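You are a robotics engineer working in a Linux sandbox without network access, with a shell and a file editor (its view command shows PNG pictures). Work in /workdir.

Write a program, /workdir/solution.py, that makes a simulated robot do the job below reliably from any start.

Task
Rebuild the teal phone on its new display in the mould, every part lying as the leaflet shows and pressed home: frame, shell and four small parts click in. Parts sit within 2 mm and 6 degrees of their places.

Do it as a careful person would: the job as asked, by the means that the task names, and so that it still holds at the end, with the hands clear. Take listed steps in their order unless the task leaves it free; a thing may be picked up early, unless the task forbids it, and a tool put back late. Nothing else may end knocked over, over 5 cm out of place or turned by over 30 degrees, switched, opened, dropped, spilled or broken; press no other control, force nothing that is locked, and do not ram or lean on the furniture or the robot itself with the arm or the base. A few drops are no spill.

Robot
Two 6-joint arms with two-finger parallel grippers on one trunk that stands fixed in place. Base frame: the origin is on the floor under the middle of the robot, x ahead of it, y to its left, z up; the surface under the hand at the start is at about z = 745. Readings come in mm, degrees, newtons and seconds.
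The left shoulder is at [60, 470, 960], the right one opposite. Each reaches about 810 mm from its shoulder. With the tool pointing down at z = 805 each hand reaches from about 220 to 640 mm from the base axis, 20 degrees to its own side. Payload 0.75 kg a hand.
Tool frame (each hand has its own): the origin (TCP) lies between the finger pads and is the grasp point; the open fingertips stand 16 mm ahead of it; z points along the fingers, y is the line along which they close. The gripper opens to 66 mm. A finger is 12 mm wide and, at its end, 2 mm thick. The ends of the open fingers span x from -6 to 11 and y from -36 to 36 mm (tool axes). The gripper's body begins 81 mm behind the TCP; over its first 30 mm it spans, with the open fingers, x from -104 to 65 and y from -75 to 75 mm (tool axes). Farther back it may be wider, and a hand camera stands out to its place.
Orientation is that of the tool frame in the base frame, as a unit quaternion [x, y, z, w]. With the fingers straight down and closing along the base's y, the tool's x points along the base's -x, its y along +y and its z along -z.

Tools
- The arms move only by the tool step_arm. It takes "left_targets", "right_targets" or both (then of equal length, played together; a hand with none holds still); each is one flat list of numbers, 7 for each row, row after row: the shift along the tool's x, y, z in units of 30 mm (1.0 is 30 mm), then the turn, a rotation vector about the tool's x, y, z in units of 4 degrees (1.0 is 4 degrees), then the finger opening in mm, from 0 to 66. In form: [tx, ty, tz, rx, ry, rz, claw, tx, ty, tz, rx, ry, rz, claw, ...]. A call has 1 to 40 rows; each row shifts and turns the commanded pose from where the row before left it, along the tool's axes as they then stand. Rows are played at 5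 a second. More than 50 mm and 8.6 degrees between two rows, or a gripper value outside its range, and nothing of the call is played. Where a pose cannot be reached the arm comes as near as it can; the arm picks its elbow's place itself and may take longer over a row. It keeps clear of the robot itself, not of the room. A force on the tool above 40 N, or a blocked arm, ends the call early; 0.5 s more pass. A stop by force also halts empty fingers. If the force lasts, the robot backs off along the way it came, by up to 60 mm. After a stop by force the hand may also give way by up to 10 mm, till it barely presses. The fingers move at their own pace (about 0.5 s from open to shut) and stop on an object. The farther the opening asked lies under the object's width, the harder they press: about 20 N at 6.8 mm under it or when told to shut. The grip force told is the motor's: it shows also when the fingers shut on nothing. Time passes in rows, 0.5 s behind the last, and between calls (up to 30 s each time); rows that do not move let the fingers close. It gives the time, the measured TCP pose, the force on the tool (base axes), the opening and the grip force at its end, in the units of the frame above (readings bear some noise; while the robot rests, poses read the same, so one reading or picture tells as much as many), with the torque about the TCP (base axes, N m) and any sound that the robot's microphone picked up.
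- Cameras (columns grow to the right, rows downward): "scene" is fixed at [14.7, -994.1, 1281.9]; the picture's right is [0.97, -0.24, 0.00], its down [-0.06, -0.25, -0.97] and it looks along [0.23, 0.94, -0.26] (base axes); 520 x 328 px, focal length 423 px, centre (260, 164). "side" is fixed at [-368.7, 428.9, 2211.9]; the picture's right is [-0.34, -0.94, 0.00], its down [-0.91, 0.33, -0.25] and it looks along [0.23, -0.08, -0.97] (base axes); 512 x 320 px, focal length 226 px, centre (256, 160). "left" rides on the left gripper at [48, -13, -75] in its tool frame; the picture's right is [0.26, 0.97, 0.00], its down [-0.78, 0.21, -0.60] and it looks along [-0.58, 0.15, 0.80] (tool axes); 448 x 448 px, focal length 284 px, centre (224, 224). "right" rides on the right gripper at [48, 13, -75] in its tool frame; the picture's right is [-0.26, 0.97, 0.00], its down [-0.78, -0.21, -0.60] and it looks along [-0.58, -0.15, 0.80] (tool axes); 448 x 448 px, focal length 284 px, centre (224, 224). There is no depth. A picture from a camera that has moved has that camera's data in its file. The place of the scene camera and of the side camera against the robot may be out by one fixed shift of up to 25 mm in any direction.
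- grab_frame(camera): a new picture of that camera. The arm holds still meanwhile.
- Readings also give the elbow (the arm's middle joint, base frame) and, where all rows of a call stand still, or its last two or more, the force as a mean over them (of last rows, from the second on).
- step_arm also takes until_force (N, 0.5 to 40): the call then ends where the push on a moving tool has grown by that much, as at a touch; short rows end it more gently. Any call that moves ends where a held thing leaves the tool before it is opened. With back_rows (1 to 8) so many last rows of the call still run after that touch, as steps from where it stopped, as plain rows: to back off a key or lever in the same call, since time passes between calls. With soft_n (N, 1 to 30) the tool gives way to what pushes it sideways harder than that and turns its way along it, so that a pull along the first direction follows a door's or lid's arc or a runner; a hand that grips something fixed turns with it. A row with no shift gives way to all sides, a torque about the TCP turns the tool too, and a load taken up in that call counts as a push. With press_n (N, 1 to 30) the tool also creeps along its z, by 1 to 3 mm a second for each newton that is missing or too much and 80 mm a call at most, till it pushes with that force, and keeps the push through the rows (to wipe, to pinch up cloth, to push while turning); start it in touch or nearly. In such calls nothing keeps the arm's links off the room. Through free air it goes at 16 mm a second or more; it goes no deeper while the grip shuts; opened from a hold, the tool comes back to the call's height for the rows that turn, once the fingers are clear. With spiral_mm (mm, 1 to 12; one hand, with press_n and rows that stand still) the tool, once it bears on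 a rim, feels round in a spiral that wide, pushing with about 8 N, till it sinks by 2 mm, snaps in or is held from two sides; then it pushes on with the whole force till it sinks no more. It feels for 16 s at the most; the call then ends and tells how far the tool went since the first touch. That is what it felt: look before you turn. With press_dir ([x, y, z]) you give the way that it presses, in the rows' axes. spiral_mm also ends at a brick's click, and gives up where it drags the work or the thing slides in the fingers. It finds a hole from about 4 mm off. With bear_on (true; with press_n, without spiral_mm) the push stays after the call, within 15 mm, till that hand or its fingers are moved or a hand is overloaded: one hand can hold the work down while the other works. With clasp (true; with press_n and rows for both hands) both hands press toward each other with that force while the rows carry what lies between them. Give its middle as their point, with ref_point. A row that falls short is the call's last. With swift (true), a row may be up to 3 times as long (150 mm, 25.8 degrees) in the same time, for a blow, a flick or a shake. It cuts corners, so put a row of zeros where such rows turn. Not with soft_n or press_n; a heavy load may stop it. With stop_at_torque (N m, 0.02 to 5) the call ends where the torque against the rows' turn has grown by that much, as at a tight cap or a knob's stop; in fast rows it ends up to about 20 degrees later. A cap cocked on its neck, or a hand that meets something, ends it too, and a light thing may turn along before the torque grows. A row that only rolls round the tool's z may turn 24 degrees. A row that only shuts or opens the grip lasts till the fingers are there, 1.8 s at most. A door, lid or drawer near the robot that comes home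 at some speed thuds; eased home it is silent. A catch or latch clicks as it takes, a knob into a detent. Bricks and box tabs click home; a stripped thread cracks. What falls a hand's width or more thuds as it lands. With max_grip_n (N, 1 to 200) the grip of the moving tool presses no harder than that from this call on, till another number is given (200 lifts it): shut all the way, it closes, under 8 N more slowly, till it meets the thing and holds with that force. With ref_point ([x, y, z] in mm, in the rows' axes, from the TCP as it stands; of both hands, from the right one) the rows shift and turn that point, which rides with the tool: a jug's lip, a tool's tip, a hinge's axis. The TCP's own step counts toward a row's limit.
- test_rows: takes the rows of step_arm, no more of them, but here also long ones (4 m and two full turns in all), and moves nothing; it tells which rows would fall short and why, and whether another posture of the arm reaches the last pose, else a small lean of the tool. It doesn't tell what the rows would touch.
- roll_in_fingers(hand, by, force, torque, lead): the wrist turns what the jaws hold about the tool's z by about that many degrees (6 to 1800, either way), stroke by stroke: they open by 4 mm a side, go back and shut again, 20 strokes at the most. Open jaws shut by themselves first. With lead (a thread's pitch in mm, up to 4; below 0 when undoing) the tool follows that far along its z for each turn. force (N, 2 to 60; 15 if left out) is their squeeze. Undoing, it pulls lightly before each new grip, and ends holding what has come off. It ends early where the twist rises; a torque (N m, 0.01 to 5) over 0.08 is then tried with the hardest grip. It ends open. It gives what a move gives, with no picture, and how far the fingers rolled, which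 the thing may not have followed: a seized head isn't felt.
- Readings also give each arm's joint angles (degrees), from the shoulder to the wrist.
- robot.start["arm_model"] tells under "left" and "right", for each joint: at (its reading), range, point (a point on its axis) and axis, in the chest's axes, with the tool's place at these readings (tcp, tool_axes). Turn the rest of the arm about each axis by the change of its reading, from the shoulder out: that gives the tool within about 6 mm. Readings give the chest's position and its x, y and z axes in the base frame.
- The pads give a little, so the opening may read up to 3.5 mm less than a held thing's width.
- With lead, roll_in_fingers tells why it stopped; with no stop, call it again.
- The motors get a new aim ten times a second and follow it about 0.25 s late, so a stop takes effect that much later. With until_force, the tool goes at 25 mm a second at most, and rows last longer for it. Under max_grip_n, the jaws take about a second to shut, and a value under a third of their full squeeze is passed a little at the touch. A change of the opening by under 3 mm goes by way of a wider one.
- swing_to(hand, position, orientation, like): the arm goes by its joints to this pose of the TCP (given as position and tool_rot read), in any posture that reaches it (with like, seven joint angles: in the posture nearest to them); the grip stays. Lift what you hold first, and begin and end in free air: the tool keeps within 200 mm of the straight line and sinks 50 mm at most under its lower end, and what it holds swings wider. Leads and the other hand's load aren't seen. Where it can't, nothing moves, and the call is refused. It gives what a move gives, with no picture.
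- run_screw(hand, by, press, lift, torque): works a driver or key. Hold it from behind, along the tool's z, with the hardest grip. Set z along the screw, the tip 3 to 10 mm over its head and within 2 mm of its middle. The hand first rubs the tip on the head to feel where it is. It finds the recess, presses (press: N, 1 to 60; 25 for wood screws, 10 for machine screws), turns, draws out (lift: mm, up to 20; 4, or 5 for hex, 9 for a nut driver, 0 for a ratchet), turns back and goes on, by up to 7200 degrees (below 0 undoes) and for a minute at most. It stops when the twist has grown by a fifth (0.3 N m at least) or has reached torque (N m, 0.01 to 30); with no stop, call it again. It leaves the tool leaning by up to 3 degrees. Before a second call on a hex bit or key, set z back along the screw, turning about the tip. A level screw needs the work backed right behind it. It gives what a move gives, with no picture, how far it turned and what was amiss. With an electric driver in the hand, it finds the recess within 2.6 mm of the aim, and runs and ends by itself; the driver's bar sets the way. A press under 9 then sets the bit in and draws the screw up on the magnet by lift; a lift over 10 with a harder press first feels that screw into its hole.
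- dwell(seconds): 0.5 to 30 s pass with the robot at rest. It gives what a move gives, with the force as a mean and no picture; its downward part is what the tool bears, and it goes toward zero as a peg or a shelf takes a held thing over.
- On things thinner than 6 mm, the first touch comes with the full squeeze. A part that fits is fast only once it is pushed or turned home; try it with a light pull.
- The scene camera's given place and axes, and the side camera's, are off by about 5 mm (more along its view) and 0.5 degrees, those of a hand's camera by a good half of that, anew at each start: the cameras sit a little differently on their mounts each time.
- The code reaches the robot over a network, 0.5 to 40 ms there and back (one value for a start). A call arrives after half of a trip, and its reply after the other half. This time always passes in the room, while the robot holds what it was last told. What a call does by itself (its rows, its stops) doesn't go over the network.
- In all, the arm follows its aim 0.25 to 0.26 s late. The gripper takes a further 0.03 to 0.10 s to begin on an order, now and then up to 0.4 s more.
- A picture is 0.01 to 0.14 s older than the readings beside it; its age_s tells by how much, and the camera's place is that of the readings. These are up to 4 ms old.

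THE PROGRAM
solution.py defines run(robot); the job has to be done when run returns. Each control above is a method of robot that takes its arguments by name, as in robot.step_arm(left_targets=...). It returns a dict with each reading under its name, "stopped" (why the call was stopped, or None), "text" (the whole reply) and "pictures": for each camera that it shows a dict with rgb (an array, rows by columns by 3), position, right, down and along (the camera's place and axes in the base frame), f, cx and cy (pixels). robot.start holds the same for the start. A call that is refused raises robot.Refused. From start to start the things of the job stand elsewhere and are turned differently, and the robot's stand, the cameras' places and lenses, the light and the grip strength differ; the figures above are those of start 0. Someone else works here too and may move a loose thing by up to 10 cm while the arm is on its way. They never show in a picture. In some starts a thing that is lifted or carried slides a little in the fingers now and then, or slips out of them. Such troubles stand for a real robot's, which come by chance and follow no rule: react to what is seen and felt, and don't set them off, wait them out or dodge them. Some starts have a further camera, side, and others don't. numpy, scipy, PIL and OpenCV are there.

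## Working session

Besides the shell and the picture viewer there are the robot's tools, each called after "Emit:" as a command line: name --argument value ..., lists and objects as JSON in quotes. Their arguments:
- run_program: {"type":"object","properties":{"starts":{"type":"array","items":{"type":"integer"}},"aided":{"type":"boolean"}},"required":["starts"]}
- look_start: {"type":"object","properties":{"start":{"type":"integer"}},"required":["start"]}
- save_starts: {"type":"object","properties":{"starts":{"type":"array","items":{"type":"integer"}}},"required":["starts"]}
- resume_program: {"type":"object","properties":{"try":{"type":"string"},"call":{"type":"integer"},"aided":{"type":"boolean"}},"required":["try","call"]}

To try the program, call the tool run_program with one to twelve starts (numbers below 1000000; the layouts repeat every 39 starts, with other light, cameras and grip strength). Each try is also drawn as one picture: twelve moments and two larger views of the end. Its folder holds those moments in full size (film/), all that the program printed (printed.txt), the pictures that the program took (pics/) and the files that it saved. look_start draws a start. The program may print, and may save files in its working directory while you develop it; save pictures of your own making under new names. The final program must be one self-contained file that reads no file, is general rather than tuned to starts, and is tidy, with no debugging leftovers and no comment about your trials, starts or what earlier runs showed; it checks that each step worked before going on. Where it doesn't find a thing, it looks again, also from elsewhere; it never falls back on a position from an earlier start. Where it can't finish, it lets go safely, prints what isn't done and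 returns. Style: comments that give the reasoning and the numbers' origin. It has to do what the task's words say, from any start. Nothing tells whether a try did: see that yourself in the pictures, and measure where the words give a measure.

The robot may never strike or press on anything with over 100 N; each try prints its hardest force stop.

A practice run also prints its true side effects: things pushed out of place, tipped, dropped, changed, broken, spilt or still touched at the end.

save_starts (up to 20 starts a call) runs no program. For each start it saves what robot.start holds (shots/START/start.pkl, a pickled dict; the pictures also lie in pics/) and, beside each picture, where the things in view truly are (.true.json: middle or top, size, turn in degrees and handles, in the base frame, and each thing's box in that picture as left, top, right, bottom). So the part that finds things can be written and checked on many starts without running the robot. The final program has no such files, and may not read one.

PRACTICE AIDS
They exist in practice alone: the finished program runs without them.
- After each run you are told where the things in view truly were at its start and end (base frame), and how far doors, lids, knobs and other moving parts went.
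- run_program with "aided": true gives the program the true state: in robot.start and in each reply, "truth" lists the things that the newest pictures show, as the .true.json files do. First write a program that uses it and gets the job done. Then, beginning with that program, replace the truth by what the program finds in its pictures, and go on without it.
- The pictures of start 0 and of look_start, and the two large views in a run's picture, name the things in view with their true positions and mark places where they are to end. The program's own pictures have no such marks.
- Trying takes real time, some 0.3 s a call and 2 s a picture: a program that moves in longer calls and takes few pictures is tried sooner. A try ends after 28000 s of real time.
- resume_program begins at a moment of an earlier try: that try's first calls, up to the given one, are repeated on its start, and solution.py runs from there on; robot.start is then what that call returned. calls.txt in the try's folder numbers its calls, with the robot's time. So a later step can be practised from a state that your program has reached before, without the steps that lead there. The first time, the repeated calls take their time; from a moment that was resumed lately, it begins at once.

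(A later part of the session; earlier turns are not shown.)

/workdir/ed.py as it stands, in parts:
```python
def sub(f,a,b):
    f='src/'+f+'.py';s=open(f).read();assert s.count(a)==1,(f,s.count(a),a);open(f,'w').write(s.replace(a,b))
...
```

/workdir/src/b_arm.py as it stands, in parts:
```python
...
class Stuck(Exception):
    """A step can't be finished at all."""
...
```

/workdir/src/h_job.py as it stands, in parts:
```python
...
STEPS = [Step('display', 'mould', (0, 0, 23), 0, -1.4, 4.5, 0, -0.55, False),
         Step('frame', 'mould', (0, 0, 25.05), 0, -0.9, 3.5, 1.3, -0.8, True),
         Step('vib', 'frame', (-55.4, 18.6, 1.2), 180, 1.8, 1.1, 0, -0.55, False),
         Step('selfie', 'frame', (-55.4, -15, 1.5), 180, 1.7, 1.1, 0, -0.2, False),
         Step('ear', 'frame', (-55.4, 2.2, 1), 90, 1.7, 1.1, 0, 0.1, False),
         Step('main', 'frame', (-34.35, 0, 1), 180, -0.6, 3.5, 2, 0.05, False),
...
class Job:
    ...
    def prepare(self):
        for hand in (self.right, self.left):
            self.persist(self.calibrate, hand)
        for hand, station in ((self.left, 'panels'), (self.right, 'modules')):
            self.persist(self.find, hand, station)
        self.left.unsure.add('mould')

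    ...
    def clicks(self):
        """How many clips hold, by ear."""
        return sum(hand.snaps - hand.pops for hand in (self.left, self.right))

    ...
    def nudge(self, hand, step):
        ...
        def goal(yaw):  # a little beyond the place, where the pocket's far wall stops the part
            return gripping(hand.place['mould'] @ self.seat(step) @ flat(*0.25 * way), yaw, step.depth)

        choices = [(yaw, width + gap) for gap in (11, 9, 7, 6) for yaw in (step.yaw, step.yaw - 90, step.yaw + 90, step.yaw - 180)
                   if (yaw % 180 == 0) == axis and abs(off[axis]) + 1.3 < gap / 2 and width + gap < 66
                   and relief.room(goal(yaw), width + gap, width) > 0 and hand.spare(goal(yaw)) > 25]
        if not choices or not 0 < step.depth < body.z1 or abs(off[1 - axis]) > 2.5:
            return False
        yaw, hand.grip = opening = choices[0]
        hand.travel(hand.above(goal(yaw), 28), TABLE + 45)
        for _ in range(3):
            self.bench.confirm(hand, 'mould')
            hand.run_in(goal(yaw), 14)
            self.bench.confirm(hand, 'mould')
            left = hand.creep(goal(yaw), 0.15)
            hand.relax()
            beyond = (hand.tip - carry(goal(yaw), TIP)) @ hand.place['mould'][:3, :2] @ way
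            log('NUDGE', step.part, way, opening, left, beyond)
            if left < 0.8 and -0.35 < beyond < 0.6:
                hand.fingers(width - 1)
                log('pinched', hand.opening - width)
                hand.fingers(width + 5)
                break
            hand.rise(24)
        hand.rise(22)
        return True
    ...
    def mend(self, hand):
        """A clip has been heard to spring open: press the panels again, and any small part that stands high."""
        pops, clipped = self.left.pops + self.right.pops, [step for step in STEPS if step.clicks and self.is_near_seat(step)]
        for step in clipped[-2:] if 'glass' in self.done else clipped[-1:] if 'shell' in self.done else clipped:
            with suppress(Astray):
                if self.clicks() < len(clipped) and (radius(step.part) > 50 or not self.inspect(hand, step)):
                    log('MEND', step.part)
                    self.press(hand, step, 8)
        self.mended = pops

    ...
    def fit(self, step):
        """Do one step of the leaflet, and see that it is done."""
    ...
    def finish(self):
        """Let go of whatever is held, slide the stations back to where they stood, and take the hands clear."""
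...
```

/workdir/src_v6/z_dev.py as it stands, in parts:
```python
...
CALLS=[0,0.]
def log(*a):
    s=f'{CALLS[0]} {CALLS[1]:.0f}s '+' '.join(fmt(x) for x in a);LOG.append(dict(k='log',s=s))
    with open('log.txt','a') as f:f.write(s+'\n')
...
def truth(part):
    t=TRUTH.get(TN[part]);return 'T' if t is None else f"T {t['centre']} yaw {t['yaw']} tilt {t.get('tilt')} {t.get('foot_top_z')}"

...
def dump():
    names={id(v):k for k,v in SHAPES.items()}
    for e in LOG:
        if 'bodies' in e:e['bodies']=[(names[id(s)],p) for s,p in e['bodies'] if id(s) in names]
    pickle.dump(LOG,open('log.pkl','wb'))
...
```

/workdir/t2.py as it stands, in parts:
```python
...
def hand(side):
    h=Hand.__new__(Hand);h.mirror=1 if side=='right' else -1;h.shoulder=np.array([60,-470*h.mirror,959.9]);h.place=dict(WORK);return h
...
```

```bash
cd /workdir && cat > e5.py <<'EOF'
from ed import *
sub('h_job',"yaw, hand.grip = opening = choices[0]","yaw, hand.grip = choices[0]")
sub('h_job',"log('NUDGE', step.part, way, opening, left, beyond)","log('NUDGE', step.part, way, hand.grip - width, left, beyond, truth(step.part))")
sub('h_job',"for step in clipped[-2:] if 'glass' in self.done else clipped[-1:] if 'shell' in self.done else clipped:","for step in clipped[4:] or clipped:  # the shell covers the first four")
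EOF
python3 e5.py
cat > x13.py <<'EOF'
MISS={};RNG=[None]
_put=Job.put
def put(self,hand,step):
    if MISS.get(step.part,0)>0:
        MISS[step.part]-=1;a=RNG[0].uniform(0,7);self.trim=1.15*np.array([np.cos(a),np.sin(a)]);log('FORCED',self.trim)
        try:_put(self,hand,step)
        finally:self.trim=np.zeros(2)
    else:_put(self,hand,step)
Job.put=put
_use=Job.use
def use(self,hand):
    if CALLS[1]>3600 and hand and not getattr(self,'over',0):self.over=1;raise Stuck('test time')
    return _use(self,hand)
Job.use=use
def run(robot):
  try:
    RNG[0]=r=np.random.default_rng(int(abs(robot.start['left_position'][0])*10+abs(robot.start['right_position'][1])*10))
    MISS.update({s.part:int(r.random()<0.7) for s in STEPS if s.part not in('display','frame','shell','main')});log('MODE',MISS)
    J=Job(robot)
    try:
        J.prepare()
        for step in STEPS:
            J.fit(step);log('DONE',step.part)
    except Stuck as e:log('STUCK',repr(e))
    J.finish();log('FINISHED',J.clicks(),len(J.done))
  except (Trouble,Stuck) as e:log('STUCK',repr(e))
  except Exception:
    import traceback;log('CRASH',traceback.format_exc())
  finally:dump()
EOF
./mk.sh src/h_job.py src/z_dev.py x13.py && python3 chk.py; cat chk.py; cat lg.sh
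```

```text
attrs {'__dict__', '_replace', 'SIZE', 'CORNER'}
unused ['save', 'restore', 'run', 'HANDS']
import ast,builtins,dis,sys,types,re
src=open('solution.py').read();code=compile(src,'s','exec');ns={};exec(code,ns)
def walk(c):
    for i in dis.get_instructions(c):
        if i.opname=='LOAD_GLOBAL' and i.argval not in ns and not hasattr(builtins,i.argval):print('undefined',i.argval,c.co_name)
    for k in c.co_consts:
        if isinstance(k,types.CodeType):walk(k)
walk(code)
tree=ast.parse(src);stored={n.attr for n in ast.walk(tree) if isinstance(n,ast.Attribute) and isinstance(n.ctx,ast.Store)}|{n.name for n in ast.walk(tree) if isinstance(n,ast.FunctionDef)}
for v in ns.values():stored|=set(getattr(v,'_fields',()))if isinstance(v,type) else set()
own=('self','hand','bench','view','relief','grasp','step','stray','block','job','fit','body','slab')
print('attrs',{n.attr for n in ast.walk(tree) if isinstance(n,ast.Attribute) and n.attr not in stored and ((isinstance(n.value,ast.Name) and n.value.id in own) or (isinstance(n.value,ast.Attribute) and n.value.attr in own+('left','right','busy')))})
defs=[n.name for n in ast.walk(tree) if isinstance(n,(ast.FunctionDef,ast.ClassDef))]+[k for k in ns if k.isupper()]
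print('unused',[d for d in defs if len(re.findall(r'\b'+d+r'\b',src))<2])
#!/bin/sh
# lg.sh RUN pattern
grep -E "$2" runs/$1/log.txt | sed -E 's/^([0-9]+) [0-9]+s /\1 /; s/(\.[0-9])[0-9]/\1/g; s/the right tool went since the first touch//; s/\] None/]/' | cut -c1-${3:-130}
```

Emit:
run_program --starts '[11,13,14,15,16,17,18,19]' --aided true

```text
start 11: the program ran to its end; ended at 1603 s after 1569 calls; force stops 0; side effects: none; picture: runs/033_start11/film.png
truly, at the start (base frame, mm): small display middle [435.0, 394.0, 759.0], turned -115.0 degrees; earpiece middle [424.0, -119.0, 760.0], turned -74.0 degrees; selfie camera middle [436.0, -163.0, 760.0], turned -74.0 degrees; vibration motor middle [411.0, -75.0, 760.0], turned -74.0 degrees; main board middle [542.0, -44.0, 759.0], turned -74.0 degrees; charging board middle [557.0, -97.0, 760.0], turned -74.0 degrees; headphone jack middle [451.0, -213.0, 760.0], turned -74.0 degrees; slim battery middle [577.0, -169.0, 760.0], turned -74.0 degrees; mid frame middle [517.0, 356.0, 760.0], turned -115.0 degrees; main camera middle [465.0, -59.0, 760.0], turned -74.0 degrees; shield lid middle [479.0, -109.0, 759.0], turned -74.0 degrees; loudspeaker middle [494.0, -161.0, 760.0], turned -74.0 degrees; teal phone shell middle [599.0, 319.0, 762.0], turned -115.0 degrees; camera glass middle [508.0, -211.0, 759.0], turned -74.0 degrees; module rest middle [507.0, -128.0, 751.0], turned -74.0 degrees; display mould middle [510.0, 105.0, 758.0], turned -90.0 degrees
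truly, at the end (base frame, mm): small display middle [506.0, 98.0, 768.0], turned -95.0 degrees; main board middle [509.0, 132.0, 772.0], turned -95.0 degrees; slim battery middle [506.0, 89.0, 773.0], turned -95.0 degrees; mid frame middle [506.0, 98.0, 771.0], turned -95.0 degrees; teal phone shell middle [506.0, 98.0, 774.0], turned -95.0 degrees; camera glass middle [524.0, 136.0, 778.0], turned -84.0 degrees; panel rest middle [500.0, 362.0, 751.0], turned -114.0 degrees; module rest middle [521.0, -144.0, 751.0], turned -90.0 degrees; display mould middle [506.0, 97.0, 758.0], turned -95.0 degrees; red phone middle [650.0, -675.0, 785.0], turned -90.0 degrees

start 13: the program ran to its end; ended at 2312 s after 2152 calls; force stops 0; side effects: none; picture: runs/033_start13/film.png
truly, at the start (base frame, mm): small display middle [449.0, 354.0, 759.0], turned -92.0 degrees; earpiece middle [399.0, -154.0, 760.0], turned -72.0 degrees; vibration motor middle [385.0, -110.0, 760.0], turned -72.0 degrees; main board middle [514.0, -75.0, 759.0], turned -72.0 degrees; charging board middle [531.0, -128.0, 760.0], turned -72.0 degrees; headphone jack middle [428.0, -247.0, 760.0], turned -72.0 degrees; slim battery middle [554.0, -199.0, 760.0], turned -72.0 degrees; mid frame middle [539.0, 350.0, 760.0], turned -92.0 degrees; main camera middle [438.0, -93.0, 760.0], turned -72.0 degrees; shield lid middle [454.0, -142.0, 759.0], turned -72.0 degrees; loudspeaker middle [470.0, -194.0, 760.0], turned -72.0 degrees; teal phone shell middle [629.0, 346.0, 762.0], turned -92.0 degrees; camera glass middle [486.0, -243.0, 759.0], turned -72.0 degrees; display mould middle [510.0, 105.0, 758.0], turned -90.0 degrees; panel rest middle [539.0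, 350.0, 751.0], turned -92.0 degrees; module rest middle [483.0, -160.0, 751.0], turned -72.0 degrees
truly, at the end (base frame, mm): small display middle [507.0, 100.0, 768.0], turned -94.0 degrees; main board middle [509.0, 134.0, 772.0], turned -94.0 degrees; slim battery middle [506.0, 91.0, 773.0], turned -94.0 degrees; mid frame middle [507.0, 100.0, 771.0], turned -94.0 degrees; teal phone shell middle [507.0, 100.0, 774.0], turned -95.0 degrees; camera glass middle [524.0, 138.0, 778.0], turned -95.0 degrees; panel rest middle [537.0, 349.0, 751.0], turned -92.0 degrees; module rest middle [489.0, -165.0, 751.0], turned -75.0 degrees; display mould middle [507.0, 100.0, 758.0], turned -94.0 degrees; red phone middle [650.0, -675.0, 785.0], turned -90.0 degrees

start 14: the program ran to its end; ended at 2231 s after 2035 calls; force stops 0; side effects: none; picture: runs/033_start14/film.png
truly, at the start (base frame, mm): small display middle [396.0, 370.0, 759.0], turned -96.0 degrees; main board middle [580.0, -73.0, 759.0], turned -83.0 degrees; slim battery middle [596.0, -202.0, 760.0], turned -83.0 degrees; mid frame middle [486.0, 361.0, 760.0], turned -96.0 degrees; teal phone shell middle [575.0, 352.0, 762.0], turned -96.0 degrees; panel rest middle [486.0, 361.0, 751.0], turned -96.0 degrees; display mould middle [510.0, 105.0, 758.0], turned -90.0 degrees; red phone middle [650.0, -675.0, 785.0], turned -90.0 degrees; yellow phone middle [650.0, -765.0, 785.0], turned -90.0 degrees
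truly, at the end (base frame, mm): small display middle [504.0, 95.0, 768.0], turned -93.0 degrees; main board middle [506.0, 130.0, 772.0], turned -93.0 degrees; slim battery middle [504.0, 87.0, 773.0], turned -94.0 degrees; mid frame middle [504.0, 95.0, 771.0], turned -94.0 degrees; teal phone shell middle [504.0, 95.0, 774.0], turned -93.0 degrees; camera glass middle [521.0, 134.0, 778.0], turned -94.0 degrees; panel rest middle [486.0, 361.0, 751.0], turned -96.0 degrees; module rest middle [537.0, -156.0, 751.0], turned -85.0 degrees; display mould middle [504.0, 95.0, 758.0], turned -94.0 degrees; red phone middle [650.0, -675.0, 785.0], turned -90.0 degrees

start 15: the program ran to its end; ended at 2036 s after 1946 calls; force stops 0; side effects: none; picture: runs/033_start15/film.png
truly, at the start (base frame, mm): small display middle [389.0, 371.0, 759.0], turned -96.0 degrees; earpiece middle [463.0, -124.0, 760.0], turned -88.0 degrees; selfie camera middle [465.0, -170.0, 760.0], turned -88.0 degrees; vibration motor middle [461.0, -78.0, 760.0], turned -88.0 degrees; main board middle [595.0, -79.0, 759.0], turned -88.0 degrees; charging board middle [598.0, -135.0, 760.0], turned -88.0 degrees; slim battery middle [600.0, -209.0, 760.0], turned -88.0 degrees; mid frame middle [479.0, 361.0, 760.0], turned -96.0 degrees; main camera middle [517.0, -76.0, 760.0], turned -88.0 degrees; shield lid middle [519.0, -128.0, 759.0], turned -88.0 degrees; loudspeaker middle [521.0, -182.0, 760.0], turned -88.0 degrees; teal phone shell middle [569.0, 352.0, 762.0], turned -96.0 degrees; module rest middle [542.0, -153.0, 751.0], turned -88.0 degrees; display mould middle [510.0, 105.0, 758.0], turned -90.0 degrees; panel rest middle [479.0, 361.0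, 751.0], turned -96.0 degrees
truly, at the end (base frame, mm): small display middle [512.0, 105.0, 768.0], turned -94.0 degrees; main board middle [514.0, 139.0, 772.0], turned -94.0 degrees; slim battery middle [512.0, 96.0, 773.0], turned -94.0 degrees; mid frame middle [512.0, 105.0, 771.0], turned -94.0 degrees; teal phone shell middle [512.0, 105.0, 774.0], turned -95.0 degrees; camera glass middle [529.0, 143.0, 778.0], turned -95.0 degrees; panel rest middle [479.0, 361.0, 751.0], turned -96.0 degrees; module rest middle [546.0, -154.0, 751.0], turned -88.0 degrees; display mould middle [512.0, 105.0, 758.0], turned -94.0 degrees; red phone middle [650.0, -675.0, 785.0], turned -90.0 degrees

start 16: the program ran to its end; ended at 1555 s after 1539 calls; force stops 0; side effects: none; picture: runs/033_start16/film.png
truly, at the start (base frame, mm): small display middle [378.0, 301.0, 759.0], turned -69.0 degrees; earpiece middle [489.0, -138.0, 760.0], turned -84.0 degrees; vibration motor middle [484.0, -92.0, 760.0], turned -84.0 degrees; main board middle [618.0, -84.0, 759.0], turned -84.0 degrees; charging board middle [624.0, -139.0, 760.0], turned -84.0 degrees; headphone jack middle [500.0, -235.0, 760.0], turned -84.0 degrees; slim battery middle [632.0, -213.0, 760.0], turned -84.0 degrees; mid frame middle [462.0, 333.0, 760.0], turned -69.0 degrees; main camera middle [540.0, -86.0, 760.0], turned -84.0 degrees; shield lid middle [545.0, -138.0, 759.0], turned -84.0 degrees; loudspeaker middle [551.0, -192.0, 760.0], turned -84.0 degrees; teal phone shell middle [547.0, 365.0, 762.0], turned -69.0 degrees; camera glass middle [557.0, -243.0, 759.0], turned -84.0 degrees; module rest middle [570.0, -161.0, 751.0], turned -84.0 degrees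; panel rest middle [462.0, 333.0, 751.0], turned -69.0 degrees; display mould middle [560.0, 105.0, 758.0], turned -90.0 degrees
truly, at the end (base frame, mm): small display middle [542.0, 109.0, 768.0], turned -94.0 degrees; main board middle [543.0, 143.0, 772.0], turned -93.0 degrees; slim battery middle [541.0, 100.0, 773.0], turned -94.0 degrees; mid frame middle [542.0, 109.0, 771.0], turned -94.0 degrees; teal phone shell middle [542.0, 109.0, 774.0], turned -94.0 degrees; camera glass middle [558.0, 147.0, 778.0], turned -104.0 degrees; panel rest middle [462.0, 333.0, 751.0], turned -69.0 degrees; module rest middle [570.0, -164.0, 751.0], turned -85.0 degrees; display mould middle [541.0, 108.0, 758.0], turned -94.0 degrees

start 17: the program ran to its end; ended at 1727 s after 1653 calls; force stops 0; side effects: none; picture: runs/033_start17/film.png
truly, at the start (base frame, mm): small display middle [460.0, 387.0, 759.0], turned -97.0 degrees; earpiece middle [434.0, -54.0, 760.0], turned -124.0 degrees; selfie camera middle [408.0, -93.0, 760.0], turned -124.0 degrees; main board middle [567.0, -95.0, 759.0], turned -124.0 degrees; charging board middle [536.0, -142.0, 760.0], turned -124.0 degrees; headphone jack middle [379.0, -136.0, 760.0], turned -124.0 degrees; slim battery middle [495.0, -204.0, 760.0], turned -124.0 degrees; mid frame middle [549.0, 376.0, 760.0], turned -97.0 degrees; main camera middle [506.0, -47.0, 760.0], turned -124.0 degrees; shield lid middle [477.0, -91.0, 759.0], turned -124.0 degrees; loudspeaker middle [447.0, -135.0, 760.0], turned -124.0 degrees; teal phone shell middle [638.0, 365.0, 762.0], turned -97.0 degrees; camera glass middle [418.0, -179.0, 759.0], turned -124.0 degrees; panel rest middle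 [549.0, 376.0, 751.0], turned -97.0 degrees; module rest middle [481.0, -124.0, 751.0], turned -124.0 degrees; display mould middle [510.0, 155.0, 758.0], turned -90.0 degrees
truly, at the end (base frame, mm): small display middle [507.0, 146.0, 768.0], turned -94.0 degrees; slim battery middle [506.0, 138.0, 773.0], turned -95.0 degrees; mid frame middle [507.0, 146.0, 771.0], turned -95.0 degrees; teal phone shell middle [507.0, 146.0, 774.0], turned -95.0 degrees; camera glass middle [524.0, 184.0, 778.0], turned -106.0 degrees; panel rest middle [544.0, 376.0, 751.0], turned -97.0 degrees; display mould middle [507.0, 146.0, 758.0], turned -95.0 degrees; module rest middle [482.0, -125.0, 751.0], turned -122.0 degrees; red phone middle [650.0, -625.0, 785.0], turned -90.0 degrees

start 18: the program ran to its end; ended at 1673 s after 1580 calls; force stops 0; side effects: none; picture: runs/033_start18/film.png
truly, at the start (base frame, mm): small display middle [517.0, 362.0, 759.0], turned -71.0 degrees; earpiece middle [374.0, -90.0, 760.0], turned -68.0 degrees; vibration motor middle [357.0, -47.0, 760.0], turned -68.0 degrees; main board middle [484.0, -3.0, 759.0], turned -68.0 degrees; charging board middle [504.0, -55.0, 760.0], turned -68.0 degrees; headphone jack middle [410.0, -181.0, 760.0], turned -68.0 degrees; slim battery middle [532.0, -124.0, 760.0], turned -68.0 degrees; mid frame middle [602.0, 391.0, 760.0], turned -71.0 degrees; main camera middle [409.0, -26.0, 760.0], turned -68.0 degrees; shield lid middle [428.0, -75.0, 759.0], turned -68.0 degrees; loudspeaker middle [448.0, -125.0, 760.0], turned -68.0 degrees; teal phone shell middle [687.0, 421.0, 762.0], turned -71.0 degrees; camera glass middle [468.0, -173.0, 759.0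], turned -68.0 degrees; panel rest middle [602.0, 391.0, 751.0], turned -71.0 degrees; display mould middle [560.0, 155.0, 758.0], turned -90.0 degrees; module rest middle [458.0, -91.0, 751.0], turned -68.0 degrees
truly, at the end (base frame, mm): small display middle [556.0, 145.0, 768.0], turned -94.0 degrees; main board middle [558.0, 179.0, 772.0], turned -94.0 degrees; slim battery middle [555.0, 136.0, 773.0], turned -94.0 degrees; mid frame middle [556.0, 145.0, 771.0], turned -94.0 degrees; teal phone shell middle [556.0, 145.0, 774.0], turned -94.0 degrees; camera glass middle [573.0, 183.0, 778.0], turned -95.0 degrees; panel rest middle [596.0, 392.0, 751.0], turned -70.0 degrees; display mould middle [556.0, 144.0, 758.0], turned -94.0 degrees; module rest middle [463.0, -93.0, 751.0], turned -70.0 degrees

start 19: the program ran to its end; ended at 1726 s after 1710 calls; force stops 0; side effects: none; picture: runs/033_start19/film.png
truly, at the start (base frame, mm): small display middle [446.0, 317.0, 759.0], turned -81.0 degrees; earpiece middle [394.0, -162.0, 760.0], turned -68.0 degrees; selfie camera middle [411.0, -204.0, 760.0], turned -68.0 degrees; vibration motor middle [376.0, -119.0, 760.0], turned -68.0 degrees; main board middle [503.0, -74.0, 759.0], turned -68.0 degrees; charging board middle [524.0, -126.0, 760.0], turned -68.0 degrees; headphone jack middle [430.0, -253.0, 760.0], turned -68.0 degrees; slim battery middle [551.0, -195.0, 760.0], turned -68.0 degrees; mid frame middle [535.0, 330.0, 760.0], turned -81.0 degrees; main camera middle [428.0, -98.0, 760.0], turned -68.0 degrees; shield lid middle [448.0, -146.0, 759.0], turned -68.0 degrees; loudspeaker middle [468.0, -196.0, 760.0], turned -68.0 degrees; teal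 phone shell middle [624.0, 344.0, 762.0], turned -81.0 degrees; camera glass middle [487.0, -245.0, 759.0], turned -68.0 degrees; display mould middle [510.0, 105.0, 758.0], turned -90.0 degrees; panel rest middle [535.0, 330.0, 751.0], turned -81.0 degrees
truly, at the end (base frame, mm): small display middle [504.0, 93.0, 768.0], turned -94.0 degrees; main board middle [506.0, 128.0, 772.0], turned -93.0 degrees; slim battery middle [504.0, 85.0, 773.0], turned -93.0 degrees; mid frame middle [504.0, 93.0, 771.0], turned -94.0 degrees; teal phone shell middle [504.0, 93.0, 774.0], turned -94.0 degrees; camera glass middle [521.0, 132.0, 778.0], turned -94.0 degrees; panel rest middle [532.0, 329.0, 751.0], turned -81.0 degrees; module rest middle [479.0, -164.0, 751.0], turned -68.0 degrees; display mould middle [504.0, 93.0, 758.0], turned -94.0 degrees; red phone middle [650.0, -675.0, 785.0], turned -90.0 degrees
```

```bash
cd /workdir; cp -r src src_v7; for s in 11 13 14 15 16 17 18 19; do echo == $s; ./lg.sh 033_start$s "FINISHED|STUCK|CRASH|TROUBLE|MEND|SPRUNG|pop|STRAY|MISSED|SLID" 120; done; cat ins.py | head -30
```

```text
== 11
182 TROUBLE frame Astray [516.4 355.2 766.9]
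200 STRAY frame panels [514.6 356.3 757.3] [0.0 0.0 0.0] -115.3 up T [517.0, 357.0, 760.0] yaw -115.0 tilt 0 [758.0, 763
701 SLID ear
1569 FINISHED 6 14
== 13
506 MISSED 0.2
510 TROUBLE selfie Astray [237.3 7.4 772.1]
567 STRAY selfie modules [470.3 -179.5 758.6] [0.0 0.0 0.0] 16.0 False T [515.0, -185.0, 789.0] yaw -67.0 tilt 68 [784.0
587 MISSED 0.1
590 TROUBLE selfie Astray [471.1 -179.9 758.7]
603 STRAY selfie modules [483.8 -180.1 758.0] [0.0 0.0 0.0] -3.8 up T [493.0, -186.0, 762.0] yaw -94.0 tilt 0 [760.0, 76
1360 TEXT ['heard: pop']
1363 MEND frame
1899 SLID shell
1903 TROUBLE shell Astray [266.5 -45.1 784.5]
1923 STRAY shell mould [284.2 -44.2 770.4] [-0.2 -0.0 -0.0] -90.7 up T [266.0, -54.0, 776.0] yaw -92.0 tilt 0 [772.0, 77
1954 SLID shell
2152 FINISHED 6 14
== 14
185 TROUBLE frame Astray [480.1 298.9 765.8]
203 STRAY frame panels [475.3 317.5 757.0] [-0.3 -6.6 -0.0] -95.5 up T [483.0, 323.0, 760.0] yaw -95.0 tilt 7 [750.0, 77
252 TROUBLE frame Astray [288.1 -24.5 775.5]
268 STRAY frame mould [281.0 -19.5 769.0] [0.3 1.4 -0.0] -87.6 up T [291.0, -16.0, 773.0] yaw -87.0 tilt 2 [769.0, 778.0
886 TROUBLE main Astray [470.8 -154.4 766.0]
902 STRAY main modules [481.2 -166.1 747.5] [0.0 -16.6 0.0] -89.0 up T [482.0, -168.0, 750.0] yaw -89.0 tilt 17 [745.0, 
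1972 TEXT ['heard: pop']
2035 FINISHED 6 14
== 15
990 TROUBLE charge Astray [273.4 -101.2 769.2]
1007 STRAY charge mould [279.2 -96.7 768.8] [0.0 0.0 0.0] -114.5 up T [270.0, -94.0, 775.0] yaw -114.0 tilt 18 [770.0, 7
1946 FINISHED 6 14
== 16
1387 SLID glass
1504 TEXT ['heard: pop']
1539 FINISHED 6 14
== 17
310 SLID vib
672 MISSED 11.2
676 TROUBLE ear Astray [273.5 8.8 771.0]
685 STRAY ear mould [273.4 8.1 770.1] [0.0 0.0 0.0] -90.2 up T [273.0, 10.0, 773.0] yaw -90.0 tilt 6 [770.0, 775.0]
1291 TROUBLE batt Astray [482.8 -283.9 767.4]
1309 STRAY batt modules [480.5 -287.3 754.7] [12.1 -0.3 0.0] -94.3 up T [482.0, -285.0, 757.0] yaw -94.0 tilt 12 [750.0,
1571 SLID glass
1653 FINISHED 6 14
== 18
778 TEXT ['heard: pop']
781 MEND frame
800 MEND shield
821 MEND cam
1198 TROUBLE batt Astray [489.7 -309.0 766.6]
1216 STRAY batt modules [495.1 -303.4 757.2] [0.0 0.0 0.0] -75.0 up T [488.0, -307.0, 760.0] yaw -75.0 tilt 0 [758.0, 76
1485 SLID glass
1580 FINISHED 6 14
== 19
633 MISSED 11.4
636 TROUBLE ear Astray [296.5 14.9 769.3]
645 STRAY ear mould [296.1 14.8 768.6] [0.0 0.0 0.0] -86.3 up T [289.0, 16.0, 773.0] yaw -86.0 tilt 6 [770.0, 775.0]
1710 FINISHED 6 14
import re,sys,glob,numpy as np
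NOM=dict(display=768,frame=771,vib=772,ear=772,main=772,shield=772,charge=772,jack=772,selfie=773,cam=773,speaker=773,batt=773,shell=774,glass=778)
D={}
for f in sorted(sum((glob.glob(f'runs/{r}_*/log.txt') for r in sys.argv[1:]),[])):
    for l in open(f):
        m=re.match(r'(\d+) \S+ INSPECT (\w+) (\S+) \[(.*?)\] (\S+) (\d) T \[(.*?)\] yaw (\S+) tilt (\S+)',l)
        if m:
            p=m[2];tw=np.array(m[4].split(),float);z=float(m[7].split(',')[2]);t=float(m[9])
            D.setdefault(p,[]).append((z<=NOM[p] and t<=1,tw,float(m[5]),int(m[6]),t,z,float(m[3]),f[5:-8].replace('_start',':')+':'+m[1]))
for p,L in D.items():
    S=[r for r in L if r[0]];z=np.array([r[1][2] for r in S]);a=np.array([r[2] for r in S]);tl=np.array([np.hypot(*r[1][3:5]) for r in S])
    print(f'{p}: seated n={len(S)} z {z.mean():.2f}±{z.std():.2f} [{z.min():.2f},{z.max():.2f}] aside max {a.max():.2f} tilt max {tl.max():.1f} share min {min(r[6] for r in S):.2f} views {set(r[3] for r in S)}')
    for r in sorted((r for r in L if not r[0]),key=lambda r:r[1][2]):
        print(f'    z {r[1][2]:.2f} aside {r[2]:.2f} xy {r[1][0]:.1f} {r[1][1]:.1f} tilt {np.hypot(*r[1][3:5]):.1f} | true tilt {r[4]:.0f} z {r[5]:.0f} share {r[6]:.2f} {r[7]}')
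```

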